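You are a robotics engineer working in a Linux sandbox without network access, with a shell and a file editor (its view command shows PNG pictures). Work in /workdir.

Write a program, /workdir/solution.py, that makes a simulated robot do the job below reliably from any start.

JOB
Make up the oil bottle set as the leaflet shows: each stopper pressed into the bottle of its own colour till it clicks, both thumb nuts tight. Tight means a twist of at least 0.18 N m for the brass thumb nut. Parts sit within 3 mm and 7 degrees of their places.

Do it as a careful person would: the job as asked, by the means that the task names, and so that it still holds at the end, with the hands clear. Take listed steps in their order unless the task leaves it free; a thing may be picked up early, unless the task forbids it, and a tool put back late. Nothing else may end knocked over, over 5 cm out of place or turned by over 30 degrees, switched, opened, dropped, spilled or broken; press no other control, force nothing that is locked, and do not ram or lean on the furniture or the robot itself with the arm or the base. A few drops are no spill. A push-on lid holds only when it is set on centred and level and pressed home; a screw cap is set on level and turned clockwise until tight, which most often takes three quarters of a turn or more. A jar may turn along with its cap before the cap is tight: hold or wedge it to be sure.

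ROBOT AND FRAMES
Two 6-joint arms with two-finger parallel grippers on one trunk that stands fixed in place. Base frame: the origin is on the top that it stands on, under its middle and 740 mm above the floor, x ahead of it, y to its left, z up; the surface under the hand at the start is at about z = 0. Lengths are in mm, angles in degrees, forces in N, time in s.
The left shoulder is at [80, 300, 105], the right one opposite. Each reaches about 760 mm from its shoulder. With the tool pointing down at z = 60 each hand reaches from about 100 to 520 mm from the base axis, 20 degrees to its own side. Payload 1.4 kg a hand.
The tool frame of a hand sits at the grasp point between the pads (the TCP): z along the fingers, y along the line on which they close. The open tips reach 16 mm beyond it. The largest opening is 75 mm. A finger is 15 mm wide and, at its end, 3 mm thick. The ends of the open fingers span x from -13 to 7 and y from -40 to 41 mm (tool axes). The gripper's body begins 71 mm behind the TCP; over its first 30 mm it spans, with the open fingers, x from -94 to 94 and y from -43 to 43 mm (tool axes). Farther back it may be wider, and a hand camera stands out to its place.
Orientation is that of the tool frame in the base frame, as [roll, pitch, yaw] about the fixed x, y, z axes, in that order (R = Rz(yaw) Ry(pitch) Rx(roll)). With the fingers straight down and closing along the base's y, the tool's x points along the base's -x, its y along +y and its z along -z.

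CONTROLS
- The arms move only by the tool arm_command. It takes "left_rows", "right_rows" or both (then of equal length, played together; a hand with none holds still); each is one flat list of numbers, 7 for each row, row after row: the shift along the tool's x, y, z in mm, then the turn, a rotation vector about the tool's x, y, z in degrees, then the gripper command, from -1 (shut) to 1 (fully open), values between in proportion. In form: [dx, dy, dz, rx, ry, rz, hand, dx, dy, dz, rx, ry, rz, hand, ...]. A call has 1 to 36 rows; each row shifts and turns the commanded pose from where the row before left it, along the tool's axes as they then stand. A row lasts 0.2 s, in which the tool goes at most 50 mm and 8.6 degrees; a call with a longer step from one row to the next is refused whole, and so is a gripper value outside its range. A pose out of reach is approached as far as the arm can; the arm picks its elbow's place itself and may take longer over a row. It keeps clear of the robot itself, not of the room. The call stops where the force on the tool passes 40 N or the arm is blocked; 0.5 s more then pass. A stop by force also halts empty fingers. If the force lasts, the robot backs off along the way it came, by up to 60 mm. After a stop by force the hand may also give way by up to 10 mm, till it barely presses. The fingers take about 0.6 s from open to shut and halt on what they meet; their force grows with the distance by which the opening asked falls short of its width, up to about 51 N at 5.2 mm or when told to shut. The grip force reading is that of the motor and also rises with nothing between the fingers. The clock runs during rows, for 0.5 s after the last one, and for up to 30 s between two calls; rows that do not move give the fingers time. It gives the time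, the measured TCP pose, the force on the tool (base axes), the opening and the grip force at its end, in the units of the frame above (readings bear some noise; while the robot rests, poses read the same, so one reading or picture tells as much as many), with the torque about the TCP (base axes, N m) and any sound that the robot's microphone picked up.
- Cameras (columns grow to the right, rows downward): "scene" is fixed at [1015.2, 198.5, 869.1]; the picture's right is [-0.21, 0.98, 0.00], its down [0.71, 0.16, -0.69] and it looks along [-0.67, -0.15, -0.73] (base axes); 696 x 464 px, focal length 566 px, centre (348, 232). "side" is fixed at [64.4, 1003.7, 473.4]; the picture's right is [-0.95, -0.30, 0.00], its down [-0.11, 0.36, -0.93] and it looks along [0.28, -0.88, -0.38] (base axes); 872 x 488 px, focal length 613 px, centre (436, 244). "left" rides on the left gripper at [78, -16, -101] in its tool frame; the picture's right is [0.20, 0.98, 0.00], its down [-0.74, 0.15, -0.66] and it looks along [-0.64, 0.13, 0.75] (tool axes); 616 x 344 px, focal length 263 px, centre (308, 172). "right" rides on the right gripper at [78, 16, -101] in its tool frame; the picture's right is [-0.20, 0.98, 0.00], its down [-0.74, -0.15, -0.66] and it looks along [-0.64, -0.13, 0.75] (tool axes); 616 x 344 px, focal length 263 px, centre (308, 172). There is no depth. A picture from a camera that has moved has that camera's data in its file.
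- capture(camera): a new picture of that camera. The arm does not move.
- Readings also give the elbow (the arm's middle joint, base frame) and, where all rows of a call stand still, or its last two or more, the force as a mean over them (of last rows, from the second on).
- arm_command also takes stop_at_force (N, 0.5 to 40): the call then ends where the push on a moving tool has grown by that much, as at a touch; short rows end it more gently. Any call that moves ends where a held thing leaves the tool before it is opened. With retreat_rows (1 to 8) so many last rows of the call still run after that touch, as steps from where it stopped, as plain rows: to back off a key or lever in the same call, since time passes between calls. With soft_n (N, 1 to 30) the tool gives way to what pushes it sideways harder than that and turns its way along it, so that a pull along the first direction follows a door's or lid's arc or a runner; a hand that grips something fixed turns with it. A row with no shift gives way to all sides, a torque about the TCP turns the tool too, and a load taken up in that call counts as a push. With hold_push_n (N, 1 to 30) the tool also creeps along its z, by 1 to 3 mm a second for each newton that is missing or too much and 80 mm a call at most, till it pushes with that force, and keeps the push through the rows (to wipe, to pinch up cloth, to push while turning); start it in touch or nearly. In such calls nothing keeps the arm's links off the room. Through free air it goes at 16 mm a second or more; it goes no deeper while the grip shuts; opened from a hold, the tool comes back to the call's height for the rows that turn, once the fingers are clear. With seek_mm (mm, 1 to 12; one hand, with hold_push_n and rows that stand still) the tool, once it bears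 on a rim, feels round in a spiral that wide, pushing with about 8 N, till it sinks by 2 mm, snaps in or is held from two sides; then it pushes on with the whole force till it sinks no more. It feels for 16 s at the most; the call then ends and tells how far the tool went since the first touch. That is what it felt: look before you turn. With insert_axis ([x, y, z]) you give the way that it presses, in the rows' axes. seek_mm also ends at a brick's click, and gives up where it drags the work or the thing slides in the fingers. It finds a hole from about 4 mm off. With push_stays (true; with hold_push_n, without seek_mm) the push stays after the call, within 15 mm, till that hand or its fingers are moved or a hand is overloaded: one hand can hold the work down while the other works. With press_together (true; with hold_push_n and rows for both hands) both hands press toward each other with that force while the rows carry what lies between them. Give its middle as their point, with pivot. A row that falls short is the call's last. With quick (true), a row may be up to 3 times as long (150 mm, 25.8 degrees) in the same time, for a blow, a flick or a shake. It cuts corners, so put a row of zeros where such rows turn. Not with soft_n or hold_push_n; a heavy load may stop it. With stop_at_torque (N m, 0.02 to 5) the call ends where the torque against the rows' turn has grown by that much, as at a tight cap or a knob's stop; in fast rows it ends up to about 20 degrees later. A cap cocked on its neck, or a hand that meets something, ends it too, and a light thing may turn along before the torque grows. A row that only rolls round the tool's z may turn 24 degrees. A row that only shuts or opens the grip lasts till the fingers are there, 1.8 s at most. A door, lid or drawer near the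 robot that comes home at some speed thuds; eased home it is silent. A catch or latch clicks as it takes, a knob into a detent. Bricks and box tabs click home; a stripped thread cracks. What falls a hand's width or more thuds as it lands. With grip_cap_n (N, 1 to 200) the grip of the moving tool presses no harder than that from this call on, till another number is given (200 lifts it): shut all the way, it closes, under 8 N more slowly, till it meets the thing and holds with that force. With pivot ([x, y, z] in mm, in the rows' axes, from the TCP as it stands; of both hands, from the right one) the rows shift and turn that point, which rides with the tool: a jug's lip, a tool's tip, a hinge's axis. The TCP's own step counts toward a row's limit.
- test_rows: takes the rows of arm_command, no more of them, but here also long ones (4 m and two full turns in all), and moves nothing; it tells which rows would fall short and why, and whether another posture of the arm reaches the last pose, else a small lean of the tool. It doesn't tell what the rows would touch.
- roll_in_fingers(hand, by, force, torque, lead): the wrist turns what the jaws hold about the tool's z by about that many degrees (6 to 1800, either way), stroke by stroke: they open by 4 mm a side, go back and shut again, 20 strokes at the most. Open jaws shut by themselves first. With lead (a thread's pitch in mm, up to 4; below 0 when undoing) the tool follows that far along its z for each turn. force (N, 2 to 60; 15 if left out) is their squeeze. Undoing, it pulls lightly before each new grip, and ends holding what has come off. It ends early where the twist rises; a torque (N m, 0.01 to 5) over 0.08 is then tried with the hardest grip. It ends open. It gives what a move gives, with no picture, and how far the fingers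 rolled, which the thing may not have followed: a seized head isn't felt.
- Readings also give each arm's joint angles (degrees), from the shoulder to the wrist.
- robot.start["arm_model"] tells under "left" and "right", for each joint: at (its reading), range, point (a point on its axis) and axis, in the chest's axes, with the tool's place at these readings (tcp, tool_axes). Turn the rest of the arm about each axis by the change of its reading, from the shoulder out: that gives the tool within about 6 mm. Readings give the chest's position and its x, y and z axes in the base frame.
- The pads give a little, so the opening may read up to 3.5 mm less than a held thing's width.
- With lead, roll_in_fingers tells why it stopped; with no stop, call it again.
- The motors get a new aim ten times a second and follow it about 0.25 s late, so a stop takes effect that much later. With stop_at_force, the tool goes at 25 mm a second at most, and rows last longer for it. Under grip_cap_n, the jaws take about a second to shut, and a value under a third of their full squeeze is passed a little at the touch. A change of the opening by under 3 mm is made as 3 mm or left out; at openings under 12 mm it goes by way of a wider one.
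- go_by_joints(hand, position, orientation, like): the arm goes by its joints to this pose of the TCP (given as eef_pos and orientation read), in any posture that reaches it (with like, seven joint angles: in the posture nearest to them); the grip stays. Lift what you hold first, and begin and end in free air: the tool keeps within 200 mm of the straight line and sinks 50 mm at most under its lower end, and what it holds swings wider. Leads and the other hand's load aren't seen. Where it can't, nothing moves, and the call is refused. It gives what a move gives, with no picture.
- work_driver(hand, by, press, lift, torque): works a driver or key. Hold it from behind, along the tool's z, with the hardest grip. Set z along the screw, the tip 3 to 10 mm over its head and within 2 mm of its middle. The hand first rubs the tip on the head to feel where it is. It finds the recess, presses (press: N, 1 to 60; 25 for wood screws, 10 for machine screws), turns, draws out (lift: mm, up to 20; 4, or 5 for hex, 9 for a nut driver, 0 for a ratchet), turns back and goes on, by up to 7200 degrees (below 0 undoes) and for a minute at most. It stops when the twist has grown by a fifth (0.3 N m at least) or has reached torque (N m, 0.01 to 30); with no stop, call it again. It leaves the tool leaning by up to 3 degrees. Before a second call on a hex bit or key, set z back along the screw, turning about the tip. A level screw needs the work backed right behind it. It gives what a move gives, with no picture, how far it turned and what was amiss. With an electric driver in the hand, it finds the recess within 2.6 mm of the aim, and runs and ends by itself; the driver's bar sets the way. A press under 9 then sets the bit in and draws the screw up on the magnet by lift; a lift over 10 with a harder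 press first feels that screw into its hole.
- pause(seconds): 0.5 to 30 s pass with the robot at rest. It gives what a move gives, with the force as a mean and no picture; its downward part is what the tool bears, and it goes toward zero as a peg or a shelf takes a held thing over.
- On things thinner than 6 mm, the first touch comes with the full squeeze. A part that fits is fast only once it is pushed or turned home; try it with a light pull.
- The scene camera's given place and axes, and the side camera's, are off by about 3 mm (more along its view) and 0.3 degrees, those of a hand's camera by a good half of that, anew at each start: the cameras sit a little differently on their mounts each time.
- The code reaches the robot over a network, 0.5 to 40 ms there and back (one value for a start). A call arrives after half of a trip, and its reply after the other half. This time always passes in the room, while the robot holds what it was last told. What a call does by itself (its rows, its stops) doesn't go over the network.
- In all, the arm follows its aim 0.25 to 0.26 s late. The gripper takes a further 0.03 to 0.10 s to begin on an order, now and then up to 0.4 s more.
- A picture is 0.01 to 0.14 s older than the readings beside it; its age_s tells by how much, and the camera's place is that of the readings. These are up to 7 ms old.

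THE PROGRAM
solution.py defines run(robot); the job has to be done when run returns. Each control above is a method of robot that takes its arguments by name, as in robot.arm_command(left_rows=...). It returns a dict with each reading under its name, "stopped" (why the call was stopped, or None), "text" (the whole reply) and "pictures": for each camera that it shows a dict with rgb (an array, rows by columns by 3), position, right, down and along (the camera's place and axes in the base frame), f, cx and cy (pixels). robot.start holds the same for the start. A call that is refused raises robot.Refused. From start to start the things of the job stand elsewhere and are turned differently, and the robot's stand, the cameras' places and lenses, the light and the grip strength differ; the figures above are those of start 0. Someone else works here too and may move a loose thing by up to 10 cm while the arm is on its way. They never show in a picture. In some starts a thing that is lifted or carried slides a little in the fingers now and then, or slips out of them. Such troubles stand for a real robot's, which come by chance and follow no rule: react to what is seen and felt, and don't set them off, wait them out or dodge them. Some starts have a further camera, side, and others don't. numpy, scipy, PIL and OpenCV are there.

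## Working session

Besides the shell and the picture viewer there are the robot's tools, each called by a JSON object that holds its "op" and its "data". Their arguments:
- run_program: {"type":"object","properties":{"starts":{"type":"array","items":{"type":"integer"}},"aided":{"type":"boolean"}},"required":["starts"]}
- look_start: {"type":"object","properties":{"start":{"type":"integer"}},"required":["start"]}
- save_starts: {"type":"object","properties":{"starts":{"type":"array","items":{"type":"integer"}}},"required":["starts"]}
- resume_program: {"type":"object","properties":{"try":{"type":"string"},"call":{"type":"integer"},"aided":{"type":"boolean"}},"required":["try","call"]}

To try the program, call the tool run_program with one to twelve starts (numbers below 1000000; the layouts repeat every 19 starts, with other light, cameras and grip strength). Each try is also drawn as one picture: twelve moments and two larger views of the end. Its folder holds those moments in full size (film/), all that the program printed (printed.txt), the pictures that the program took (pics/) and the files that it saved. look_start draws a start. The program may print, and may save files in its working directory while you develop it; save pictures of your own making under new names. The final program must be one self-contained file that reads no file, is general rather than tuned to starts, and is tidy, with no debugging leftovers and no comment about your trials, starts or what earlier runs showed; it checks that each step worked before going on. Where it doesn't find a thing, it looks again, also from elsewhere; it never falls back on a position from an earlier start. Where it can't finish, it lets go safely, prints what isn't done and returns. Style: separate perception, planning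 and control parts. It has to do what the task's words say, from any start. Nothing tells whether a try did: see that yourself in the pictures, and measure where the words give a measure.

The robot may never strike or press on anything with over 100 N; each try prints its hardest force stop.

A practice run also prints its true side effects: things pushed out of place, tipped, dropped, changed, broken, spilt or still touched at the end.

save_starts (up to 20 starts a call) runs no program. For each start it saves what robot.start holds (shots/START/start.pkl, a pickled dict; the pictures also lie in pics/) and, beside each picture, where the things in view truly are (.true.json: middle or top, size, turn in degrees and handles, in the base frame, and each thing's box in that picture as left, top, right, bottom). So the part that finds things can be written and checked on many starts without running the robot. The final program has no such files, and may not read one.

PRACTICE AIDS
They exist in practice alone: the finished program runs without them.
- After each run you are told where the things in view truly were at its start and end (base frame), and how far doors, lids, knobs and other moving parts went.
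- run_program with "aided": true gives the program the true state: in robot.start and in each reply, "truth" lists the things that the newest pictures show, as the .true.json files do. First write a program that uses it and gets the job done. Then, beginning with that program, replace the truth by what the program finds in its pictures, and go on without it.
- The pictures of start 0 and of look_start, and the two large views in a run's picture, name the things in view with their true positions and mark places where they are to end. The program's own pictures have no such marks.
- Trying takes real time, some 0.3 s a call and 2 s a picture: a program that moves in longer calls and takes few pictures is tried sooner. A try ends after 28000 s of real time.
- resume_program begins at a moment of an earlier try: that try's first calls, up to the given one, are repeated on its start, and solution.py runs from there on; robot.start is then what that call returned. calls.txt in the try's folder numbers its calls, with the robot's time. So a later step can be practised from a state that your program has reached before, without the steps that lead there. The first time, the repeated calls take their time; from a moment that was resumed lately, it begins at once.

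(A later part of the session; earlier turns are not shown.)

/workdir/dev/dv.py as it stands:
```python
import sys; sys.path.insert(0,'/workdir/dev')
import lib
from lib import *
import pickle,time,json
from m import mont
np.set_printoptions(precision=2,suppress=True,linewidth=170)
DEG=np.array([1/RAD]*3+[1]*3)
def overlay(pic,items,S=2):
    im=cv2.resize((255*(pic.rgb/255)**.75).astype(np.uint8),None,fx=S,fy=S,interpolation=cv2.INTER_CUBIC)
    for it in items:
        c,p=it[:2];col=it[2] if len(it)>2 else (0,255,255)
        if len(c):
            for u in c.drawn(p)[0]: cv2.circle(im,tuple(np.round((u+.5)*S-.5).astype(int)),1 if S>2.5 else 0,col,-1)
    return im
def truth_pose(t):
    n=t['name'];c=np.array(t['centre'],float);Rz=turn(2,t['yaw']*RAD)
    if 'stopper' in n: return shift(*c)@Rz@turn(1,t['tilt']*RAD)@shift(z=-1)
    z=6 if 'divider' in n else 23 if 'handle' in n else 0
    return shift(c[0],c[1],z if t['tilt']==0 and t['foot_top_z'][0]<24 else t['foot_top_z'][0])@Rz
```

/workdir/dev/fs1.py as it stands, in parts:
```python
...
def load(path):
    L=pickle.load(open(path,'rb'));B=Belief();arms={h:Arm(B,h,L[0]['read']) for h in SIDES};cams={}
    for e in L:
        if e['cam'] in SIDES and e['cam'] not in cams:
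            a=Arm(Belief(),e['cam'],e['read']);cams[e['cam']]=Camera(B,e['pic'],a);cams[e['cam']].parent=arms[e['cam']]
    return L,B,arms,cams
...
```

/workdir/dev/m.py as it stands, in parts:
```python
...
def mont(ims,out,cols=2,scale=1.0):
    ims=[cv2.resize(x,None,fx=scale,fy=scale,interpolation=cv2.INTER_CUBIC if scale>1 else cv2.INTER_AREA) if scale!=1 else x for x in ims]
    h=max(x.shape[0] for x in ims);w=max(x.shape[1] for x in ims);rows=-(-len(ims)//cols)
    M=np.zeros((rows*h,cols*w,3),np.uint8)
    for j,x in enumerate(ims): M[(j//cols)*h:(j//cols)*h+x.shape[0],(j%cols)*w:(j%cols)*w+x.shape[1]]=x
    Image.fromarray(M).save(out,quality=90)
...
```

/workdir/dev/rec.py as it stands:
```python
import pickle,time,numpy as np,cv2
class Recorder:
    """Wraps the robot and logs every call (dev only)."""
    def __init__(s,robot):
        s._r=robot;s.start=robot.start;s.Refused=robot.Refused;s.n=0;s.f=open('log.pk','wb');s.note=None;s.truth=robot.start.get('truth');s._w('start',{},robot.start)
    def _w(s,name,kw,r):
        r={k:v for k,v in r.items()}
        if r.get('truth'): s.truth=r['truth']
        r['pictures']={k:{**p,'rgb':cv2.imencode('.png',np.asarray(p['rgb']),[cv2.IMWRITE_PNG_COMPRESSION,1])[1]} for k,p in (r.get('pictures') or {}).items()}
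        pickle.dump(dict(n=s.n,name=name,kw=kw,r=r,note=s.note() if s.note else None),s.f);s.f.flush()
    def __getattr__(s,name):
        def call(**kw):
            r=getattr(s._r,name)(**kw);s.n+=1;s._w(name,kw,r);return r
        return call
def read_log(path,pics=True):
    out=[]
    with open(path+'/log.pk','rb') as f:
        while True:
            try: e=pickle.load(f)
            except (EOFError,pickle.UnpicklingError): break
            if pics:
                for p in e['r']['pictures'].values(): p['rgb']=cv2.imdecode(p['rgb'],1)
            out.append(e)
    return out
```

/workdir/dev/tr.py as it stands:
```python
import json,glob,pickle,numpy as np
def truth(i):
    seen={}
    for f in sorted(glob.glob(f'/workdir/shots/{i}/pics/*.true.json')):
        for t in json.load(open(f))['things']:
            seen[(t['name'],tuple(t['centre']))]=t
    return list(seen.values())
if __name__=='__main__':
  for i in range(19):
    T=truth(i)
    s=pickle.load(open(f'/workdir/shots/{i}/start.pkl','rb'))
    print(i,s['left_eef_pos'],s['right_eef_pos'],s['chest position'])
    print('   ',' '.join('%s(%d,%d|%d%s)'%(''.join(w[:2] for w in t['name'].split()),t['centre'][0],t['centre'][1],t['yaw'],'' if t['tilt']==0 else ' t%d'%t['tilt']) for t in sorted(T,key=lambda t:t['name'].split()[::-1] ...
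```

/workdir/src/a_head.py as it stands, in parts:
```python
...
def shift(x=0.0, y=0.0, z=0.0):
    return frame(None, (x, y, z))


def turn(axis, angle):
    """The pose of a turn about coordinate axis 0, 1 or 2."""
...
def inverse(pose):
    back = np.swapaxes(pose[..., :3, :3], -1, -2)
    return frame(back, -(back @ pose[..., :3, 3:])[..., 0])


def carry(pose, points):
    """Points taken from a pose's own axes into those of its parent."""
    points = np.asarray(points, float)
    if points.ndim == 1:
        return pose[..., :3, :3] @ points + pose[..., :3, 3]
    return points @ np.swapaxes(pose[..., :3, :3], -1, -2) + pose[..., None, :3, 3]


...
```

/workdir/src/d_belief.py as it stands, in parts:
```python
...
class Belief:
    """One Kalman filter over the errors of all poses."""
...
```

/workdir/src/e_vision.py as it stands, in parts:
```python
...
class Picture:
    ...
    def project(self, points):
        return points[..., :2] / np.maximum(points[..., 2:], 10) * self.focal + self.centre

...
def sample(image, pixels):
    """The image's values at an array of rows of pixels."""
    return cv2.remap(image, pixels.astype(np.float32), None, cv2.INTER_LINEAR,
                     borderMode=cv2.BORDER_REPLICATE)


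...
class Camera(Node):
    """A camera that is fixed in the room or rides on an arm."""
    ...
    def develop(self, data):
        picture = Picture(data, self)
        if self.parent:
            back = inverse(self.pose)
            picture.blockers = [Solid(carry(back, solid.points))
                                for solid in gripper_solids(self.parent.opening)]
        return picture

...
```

```bash
cd /workdir; cat > /tmp/t.py <<'E'
import sys; sys.path.insert(0,'/workdir/dev')
from det1 import *
L=read_log('runs/009_start6');P=[p for e in L for p in e['r']['pictures'].values()]
B=Belief();c=Camera(B,P[4]);p=c.develop(P[4])
W=shift(603.2,513.5)@turn(2,np.arctan2(307-720,644.4-562))@turn(0,-29.3*RAD)
g=np.mgrid[320:-20:-1,0:1,-230:230].reshape(3,340,460).transpose(1,2,0)[...,::-1]
im=sample(P[4]['rgb'],p.project(carry(inverse(c.pose)@W,g.reshape(-1,3))).reshape(340,460,2))
a=cv2.imread('v/a.jpg')[...,::-1];h=a.shape[0]//3;w=a.shape[1]//3
mont([im,a[:h,w:2*w],a[:h,2*w:]],'v/b.jpg',3,1)
N=pickle.load(open('dev/notes.pkl','rb'))
for n in N:
    if n[2]=='leaflet' and n[6]>.4 or (n[0]==3 and 'stopper' in n[2] and n[3]<15) or (n[0]==6 and n[2]=='collar' and n[6]>.5): print(n[:3],np.array(n[3:]))
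E
python3 /tmp/t.py
```

```text
(0, 3, 'leaflet') [   nan   0.45   0.4    0.62 162.     0.96]
(0, 3, 'leaflet') [   nan   0.37   0.15   0.42 178.     0.97]
(0, 6, 'leaflet') [   nan   0.43   0.03   0.51 123.     0.48]
(0, 8, 'leaflet') [   nan   0.35   0.29   0.4  160.     0.59]
(0, 8, 'leaflet') [   nan   0.59   0.05   0.69 146.     0.64]
(0, 8, 'leaflet') [   nan   0.49   0.22   0.61 113.     0.52]
(0, 10, 'leaflet') [  nan  0.52  0.5   0.97 79.    0.37]
(0, 10, 'leaflet') [  nan  0.43  0.95  0.81 89.    0.43]
(0, 10, 'leaflet') [  nan  0.42  0.95  0.76 90.    0.43]
(0, 10, 'leaflet') [  nan  0.43  0.95  0.76 90.    0.43]
(0, 13, 'leaflet') [   nan   0.38   0.31   0.55 129.     0.52]
(0, 13, 'leaflet') [   nan   0.25   0.22   0.45 120.     0.5 ]
(0, 13, 'leaflet') [   nan   0.55   0.     0.51 129.     0.57]
(0, 15, 'leaflet') [   nan   0.48   0.32   0.74 130.     0.6 ]
(0, 15, 'leaflet') [   nan   0.49   0.35   0.7  137.     0.6 ]
(0, 15, 'leaflet') [   nan   0.47   0.41   0.68 125.     0.56]
(0, 17, 'leaflet') [   nan   0.66   0.27   0.82 196.     0.81]
(0, 17, 'leaflet') [   nan   0.49   0.07   0.56 216.     0.89]
(0, 17, 'leaflet') [   nan   0.28   0.64   0.5  109.     0.49]
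(0, 34, 'leaflet') [   nan   0.5    0.3    0.53 131.     0.55]
(0, 34, 'leaflet') [   nan   0.47   0.18   0.48 117.     0.51]
(0, 34, 'leaflet') [   nan   0.41   0.51   0.45 126.     0.51]
(0, 36, 'leaflet') [  nan  0.31  0.04  0.49 91.    0.43]
(0, 36, 'leaflet') [   nan   0.34   0.17   0.5  101.     0.41]
(0, 36, 'leaflet') [  nan  0.56  0.08  0.88 91.    0.41]
(0, 39, 'leaflet') [   nan   0.4    0.1    0.41 164.     0.7 ]
(0, 41, 'leaflet') [   nan   0.52   0.35   0.84 121.     0.51]
(0, 41, 'leaflet') [   nan   0.79   0.09   0.83 116.     0.48]
(0, 41, 'leaflet') [   nan   0.27   0.33   0.41 114.     0.48]
(0, 43, 'leaflet') [  nan  0.62  0.44  0.96 96.    0.4 ]
(0, 43, 'leaflet') [  nan  0.21  0.58  0.55 88.    0.38]
(3, 3, 'leaflet') [   nan   0.76   0.14   1.22 266.     1.  ]
(3, 3, 'leaflet') [   nan   0.59   0.11   0.86 262.     1.  ]
(3, 3, 'leaflet') [  nan  0.72  0.71  0.86 90.    0.55]
(3, 3, 'leaflet') [   nan   0.53   0.12   0.54 127.     1.  ]
(3, 3, 'green stopper') [ 9.21  0.7   0.9   0.89 28.    1.  ]
(3, 6, 'black stopper') [ 7.74  0.9   0.8   1.23 43.    1.  ]
(3, 8, 'leaflet') [   nan   0.37   0.34   0.49 129.     0.52]
(3, 8, 'leaflet') [   nan   0.57   0.05   0.66 146.     0.64]
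(3, 10, 'leaflet') [  nan  0.53  0.42  0.86 88.    0.4 ]
(3, 10, 'leaflet') [  nan  0.54  0.58  0.87 86.    0.39]
(3, 10, 'leaflet') [  nan  0.54  0.42  0.87 87.    0.4 ]
(3, 10, 'leaflet') [  nan  0.53  0.58  0.87 86.    0.39]
(3, 10, 'green stopper') [ 7.26  0.71  0.    0.99 26.    1.  ]
(3, 10, 'green stopper') [ 5.55  0.59  0.    0.64 33.    1.  ]
(3, 13, 'leaflet') [   nan   0.63   0.22   0.64 121.     0.55]
(3, 13, 'leaflet') [   nan   0.63   0.22   0.62 121.     0.55]
(3, 15, 'leaflet') [   nan   0.47   0.42   0.76 138.     0.61]
(3, 15, 'leaflet') [   nan   0.33   0.34   0.43 129.     0.5 ]
(3, 15, 'leaflet') [   nan   0.44   0.27   0.57 123.     0.55]
(3, 15, 'leaflet') [   nan   0.17   0.32   0.4  107.     0.46]
(3, 15, 'green stopper') [ 8.79  0.57  0.    0.89 23.    1.  ]
(3, 15, 'green stopper') [ 1.94  0.57  0.    0.71 29.    1.  ]
(3, 17, 'leaflet') [   nan   0.55   0.36   0.81 190.     0.77]
(3, 17, 'leaflet') [   nan   0.69   0.24   0.79 186.     0.78]
(3, 17, 'leaflet') [   nan   0.28   0.38   0.45 135.     0.64]
(3, 17, 'leaflet') [   nan   0.36   0.13   0.44 199.     0.83]
(3, 17, 'green stopper') [ 7.5   0.7   0.    0.89 18.    0.65]
(3, 17, 'green stopper') [ 7.11  0.75  0.    0.89 17.    0.63]
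(3, 17, 'green stopper') [11.35  0.51  0.    0.4  30.    0.84]
(3, 34, 'leaflet') [   nan   0.39   0.03   0.56 119.     0.52]
(3, 34, 'leaflet') [   nan   0.24   0.01   0.48 115.     0.46]
(3, 34, 'leaflet') [   nan   0.38   0.42   0.41 135.     0.56]
(3, 36, 'leaflet') [   nan   0.48   0.22   0.78 101.     0.47]
(3, 36, 'leaflet') [   nan   0.41   0.05   0.67 118.     0.48]
(3, 36, 'leaflet') [   nan   0.4    0.05   0.66 119.     0.48]
(3, 36, 'leaflet') [   nan   0.55   0.4    0.7  106.     0.51]
(3, 36, 'green stopper') [ 5.09  0.62  0.    0.89 24.    1.  ]
(3, 36, 'green stopper') [ 5.83  0.55  0.01  0.85 28.    1.  ]
(3, 39, 'leaflet') [   nan   0.36   0.05   0.43 162.     0.69]
(3, 39, 'leaflet') [   nan   0.39   0.44   0.51 125.     0.52]
(3, 41, 'leaflet') [   nan   0.66   0.06   0.87 153.     0.69]
(3, 41, 'leaflet') [   nan   0.44   0.34   0.85 159.     0.71]
(3, 41, 'leaflet') [   nan   0.3    0.29   0.47 168.     0.61]
(3, 41, 'leaflet') [   nan   0.57   0.08   0.59 138.     0.63]
(3, 41, 'green stopper') [ 3.24  0.64  0.    0.84 21.    1.  ]
(3, 43, 'leaflet') [   nan   0.44   0.3    0.79 166.     0.69]
(3, 43, 'leaflet') [   nan   0.34   0.38   0.6  133.     0.59]
(3, 43, 'leaflet') [   nan   0.31   0.35   0.41 172.     0.77]
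(3, 43, 'green stopper') [ 2.88  0.74  0.    1.   29.    1.  ]
(6, 3, 'leaflet') [   nan   0.66   0.09   0.86 208.     0.89]
(6, 3, 'leaflet') [   nan   0.65   0.06   0.67 180.     0.72]
(6, 3, 'leaflet') [   nan   0.32   0.1    0.41 177.     0.76]
(6, 3, 'collar') [ 2.17  0.93  0.95  1.36 31.    1.  ]
(6, 3, 'collar') [ 2.25  0.97  0.96  1.46 32.    1.  ]
(6, 3, 'collar') [ 2.17  0.97  0.89  1.33 27.    1.  ]
(6, 3, 'collar') [338.77   0.68   0.81   0.67  34.     1.  ]
(6, 3, 'collar') [245.33   0.4    0.07   0.52  49.     1.  ]
(6, 3, 'collar') [310.35   0.67   0.73   0.76  37.     1.  ]
(6, 6, 'leaflet') [   nan   0.46   0.09   0.45 135.     0.52]
(6, 6, 'leaflet') [   nan   0.16   0.     0.49 114.     0.49]
(6, 6, 'leaflet') [   nan   0.2    0.22   0.43 118.     0.52]
(6, 8, 'leaflet') [   nan   0.46   0.43   0.88 121.     0.54]
(6, 8, 'leaflet') [   nan   0.33   0.54   0.51 127.     0.54]
(6, 8, 'leaflet') [   nan   0.35   0.46   0.55 107.     0.42]
(6, 8, 'leaflet') [   nan   0.46   0.46   0.72 113.     0.52]
(6, 8, 'collar') [353.92   0.56   0.6    0.59  48.     1.  ]
(6, 10, 'leaflet') [   nan   0.31   0.39   0.44 127.     0.55]
(6, 13, 'leaflet') [   nan   0.55   0.39   0.87 142.     0.62]
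(6, 13, 'leaflet') [   nan   0.38   0.53   0.61 124.     0.55]
(6, 13, 'leaflet') [   nan   0.24   0.54   0.53 108.     0.45]
(6, 13, 'leaflet') [   nan   0.41   0.45   0.61 123.     0.55]
(6, 13, 'collar') [350.78   0.55   0.57   0.56  46.     1.  ]
(6, 13, 'collar') [468.5    0.52   0.6    0.55  44.     1.  ]
(6, 15, 'leaflet') [   nan   0.26   0.06   0.44 118.     0.52]
(6, 15, 'leaflet') [   nan   0.51   0.3    0.8  110.     0.49]
(6, 15, 'leaflet') [  nan  0.3   0.14  0.43 90.    0.37]
(6, 17, 'leaflet') [   nan   0.64   0.29   0.84 202.     0.83]
(6, 17, 'leaflet') [   nan   0.52   0.06   0.55 192.     0.74]
(6, 17, 'leaflet') [   nan   0.3    0.45   0.43 152.     0.63]
(6, 34, 'leaflet') [   nan   0.42   0.16   0.46 129.     0.55]
(6, 36, 'collar') [107.43   0.49   0.8    0.77  36.     0.69]
(6, 41, 'leaflet') [   nan   0.62   0.11   0.95 131.     0.59]
(6, 41, 'leaflet') [   nan   0.35   0.47   0.44 125.     0.53]
(6, 41, 'leaflet') [   nan   0.38   0.51   0.48 106.     0.45]
(6, 43, 'leaflet') [   nan   0.38   0.05   0.46 208.     0.89]
(6, 43, 'leaflet') [   nan   0.49   0.05   0.48 210.     0.89]
(7, 3, 'leaflet') [   nan   0.71   0.11   0.99 247.     1.  ]
(7, 3, 'leaflet') [   nan   0.64   0.14   0.96 250.     1.  ]
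(7, 3, 'leaflet') [   nan   0.51   0.05   0.62 222.     0.93]
(7, 10, 'leaflet') [  nan  0.72  0.52  1.04 99.    0.43]
(7, 10, 'leaflet') [  nan  0.73  0.53  1.05 99.    0.43]
(7, 10, 'leaflet') [   nan   0.36   0.33   0.54 126.     0.55]
(7, 10, 'leaflet') [   nan   0.3    0.32   0.52 161.     0.63]
(13, 3, 'leaflet') [  nan  0.43  0.1   0.67 76.    1.  ]
(13, 3, 'leaflet') [  nan  0.71  0.21  0.78 74.    1.  ]
(13, 3, 'leaflet') [   nan   0.32   0.05   0.48 132.     0.86]
(13, 6, 'leaflet') [   nan   0.36   0.02   0.44 110.     0.41]
(13, 8, 'leaflet') [   nan   0.3    0.25   0.45 146.     0.55]
(13, 8, 'leaflet') [  nan  0.3   0.2   0.5  98.    0.42]
(13, 10, 'leaflet') [   nan   0.32   0.5    0.52 141.     0.54]
(13, 10, 'leaflet') [   nan   0.47   0.38   0.79 117.     0.52]
(13, 10, 'leaflet') [   nan   0.53   0.22   0.67 129.     0.58]
(13, 10, 'leaflet') [   nan   0.44   0.57   0.74 106.     0.44]
(13, 15, 'leaflet') [   nan   0.64   0.16   0.83 157.     0.7 ]
(13, 15, 'leaflet') [   nan   0.22   0.3    0.43 148.     0.59]
(13, 15, 'leaflet') [   nan   0.51   0.09   0.52 159.     0.71]
(13, 15, 'leaflet') [   nan   0.29   0.28   0.42 125.     0.52]
(13, 17, 'leaflet') [   nan   0.69   0.09   0.83 230.     0.92]
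(13, 17, 'leaflet') [   nan   0.23   0.64   0.42 109.     0.44]
(13, 32, 'leaflet') [   nan   0.21   0.09   0.41 126.     0.44]
(13, 32, 'leaflet') [  nan  0.37  0.    0.48 83.    0.36]
(13, 34, 'leaflet') [  nan  0.46  0.18  0.78 95.    0.4 ]
(13, 34, 'leaflet') [   nan   0.3    0.23   0.61 117.     0.45]
(13, 34, 'leaflet') [   nan   0.29   0.26   0.43 124.     0.54]
(13, 36, 'leaflet') [   nan   0.64   0.11   0.76 140.     0.57]
(13, 36, 'leaflet') [   nan   0.31   0.44   0.48 127.     0.56]
(13, 36, 'leaflet') [   nan   0.32   0.43   0.5  125.     0.55]
(13, 36, 'leaflet') [   nan   0.35   0.35   0.52 108.     0.46]
(13, 39, 'leaflet') [   nan   0.4    0.17   0.42 114.     0.51]
(13, 39, 'leaflet') [   nan   0.41   0.53   0.5  137.     0.6 ]
(13, 41, 'leaflet') [   nan   0.63   0.19   0.84 170.     0.73]
(13, 41, 'leaflet') [   nan   0.64   0.19   0.87 173.     0.74]
(13, 43, 'leaflet') [   nan   0.58   0.24   0.65 153.     0.61]
(15, 3, 'leaflet') [   nan   0.72   0.27   1.02 199.     0.74]
(15, 3, 'leaflet') [   nan   0.36   0.16   0.5  152.     0.77]
(15, 8, 'leaflet') [   nan   0.23   0.13   0.49 121.     0.49]
(15, 8, 'leaflet') [   nan   0.28   0.07   0.45 107.     0.45]
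(15, 10, 'leaflet') [   nan   0.67   0.22   0.76 137.     0.58]
(15, 10, 'leaflet') [   nan   0.69   0.41   0.85 130.     0.54]
(15, 10, 'leaflet') [   nan   0.48   0.08   0.46 104.     0.43]
(15, 10, 'leaflet') [   nan   0.62   0.07   0.71 126.     0.51]
(1, 3, 'leaflet') [   nan   0.78   0.12   1.12 189.     0.84]
(1, 3, 'leaflet') [   nan   0.44   0.03   0.45 135.     0.86]
(1, 3, 'leaflet') [  nan  0.3   0.03  0.5  90.    1.  ]
(1, 3, 'leaflet') [   nan   0.78   0.12   1.13 187.     0.84]
(1, 6, 'leaflet') [   nan   0.42   0.04   0.47 131.     0.49]
(1, 6, 'leaflet') [   nan   0.28   0.24   0.44 111.     0.46]
(1, 6, 'leaflet') [   nan   0.27   0.23   0.43 110.     0.46]
(1, 8, 'leaflet') [   nan   0.35   0.39   0.57 142.     0.56]
(1, 8, 'leaflet') [  nan  0.27  0.58  0.46 85.    0.37]
(1, 8, 'leaflet') [  nan  0.53  0.25  0.44 94.    0.41]
(1, 10, 'leaflet') [  nan  0.57  0.49  0.72 79.    0.37]
(1, 10, 'leaflet') [  nan  0.49  0.41  0.78 94.    0.43]
(1, 10, 'leaflet') [   nan   0.42   0.27   0.58 111.     0.42]
(1, 13, 'leaflet') [   nan   0.39   0.4    0.55 180.     0.75]
(1, 13, 'leaflet') [   nan   0.53   0.     0.47 125.     0.5 ]
(1, 15, 'leaflet') [   nan   0.51   0.48   0.83 141.     0.62]
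(1, 15, 'leaflet') [   nan   0.41   0.18   0.41 132.     0.53]
(1, 15, 'leaflet') [   nan   0.63   0.25   0.69 111.     0.49]
(1, 15, 'leaflet') [   nan   0.44   0.28   0.41 129.     0.57]
(1, 17, 'leaflet') [   nan   0.71   0.3    0.79 210.     0.85]
(1, 17, 'leaflet') [   nan   0.57   0.08   0.6  186.     0.77]
(1, 17, 'leaflet') [   nan   0.59   0.08   0.54 185.     0.77]
(1, 34, 'leaflet') [   nan   0.43   0.33   0.5  145.     0.65]
(1, 36, 'leaflet') [  nan  0.78  0.11  0.95 97.    0.42]
(1, 36, 'leaflet') [  nan  0.8   0.09  0.9  97.    0.42]
(1, 36, 'leaflet') [   nan   0.25   0.38   0.44 111.     0.46]
(1, 39, 'leaflet') [   nan   0.33   0.08   0.4  161.     0.7 ]
(1, 41, 'leaflet') [  nan  0.38  0.18  0.57 59.    0.56]
(1, 41, 'leaflet') [   nan   0.71   0.05   0.97 148.     0.68]
(1, 41, 'leaflet') [   nan   0.3    0.05   0.42 148.     0.73]
(1, 43, 'leaflet') [  nan  0.69  0.71  1.07 80.    0.35]
(1, 43, 'leaflet') [   nan   0.67   0.11   0.76 125.     0.56]
(1, 43, 'leaflet') [   nan   0.36   0.2    0.43 181.     0.73]
(8, 3, 'leaflet') [   nan   0.67   0.07   0.98 241.     0.99]
(8, 3, 'leaflet') [   nan   0.53   0.04   0.64 202.     0.84]
(8, 3, 'leaflet') [   nan   0.28   0.42   0.5  217.     0.84]
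(8, 3, 'leaflet') [   nan   0.5    0.54   0.53 217.     1.  ]
(8, 6, 'leaflet') [   nan   0.26   0.12   0.49 123.     0.43]
(8, 6, 'leaflet') [   nan   0.29   0.02   0.46 130.     0.48]
(8, 6, 'leaflet') [   nan   0.24   0.09   0.54 135.     0.47]
(8, 8, 'leaflet') [   nan   0.69   0.2    0.85 142.     0.61]
(8, 8, 'leaflet') [   nan   0.39   0.42   0.71 135.     0.6 ]
(8, 8, 'leaflet') [   nan   0.48   0.05   0.56 101.     0.4 ]
(8, 8, 'leaflet') [   nan   0.28   0.11   0.53 114.     0.46]
(8, 10, 'leaflet') [   nan   0.21   0.39   0.41 118.     0.52]
(8, 10, 'leaflet') [   nan   0.28   0.02   0.44 157.     0.54]
(8, 13, 'leaflet') [  nan  0.38  0.    0.5  95.    0.37]
(8, 13, 'leaflet') [   nan   0.75   0.     0.97 107.     0.43]
(8, 13, 'leaflet') [   nan   0.46   0.07   0.53 148.     0.61]
(8, 15, 'leaflet') [   nan   0.34   0.39   0.59 133.     0.52]
(8, 15, 'leaflet') [   nan   0.24   0.05   0.46 187.     0.71]
(8, 17, 'leaflet') [   nan   0.61   0.26   0.76 205.     0.85]
(8, 17, 'leaflet') [   nan   0.6    0.26   0.74 214.     0.89]
(8, 17, 'leaflet') [   nan   0.28   0.33   0.45 187.     0.76]
(8, 17, 'leaflet') [   nan   0.6    0.26   0.75 204.     0.85]
(8, 34, 'leaflet') [   nan   0.5    0.39   0.55 133.     0.55]
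(8, 34, 'leaflet') [   nan   0.37   0.28   0.43 134.     0.58]
(8, 34, 'leaflet') [   nan   0.42   0.56   0.45 121.     0.5 ]
(8, 36, 'leaflet') [  nan  0.3   0.13  0.59 87.    0.4 ]
(8, 36, 'leaflet') [   nan   0.29   0.11   0.48 103.     0.42]
(8, 39, 'leaflet') [   nan   0.4    0.35   0.46 115.     0.48]
(8, 41, 'leaflet') [   nan   0.45   0.27   0.83 148.     0.66]
(8, 43, 'leaflet') [   nan   0.38   0.14   0.41 168.     0.74]
```

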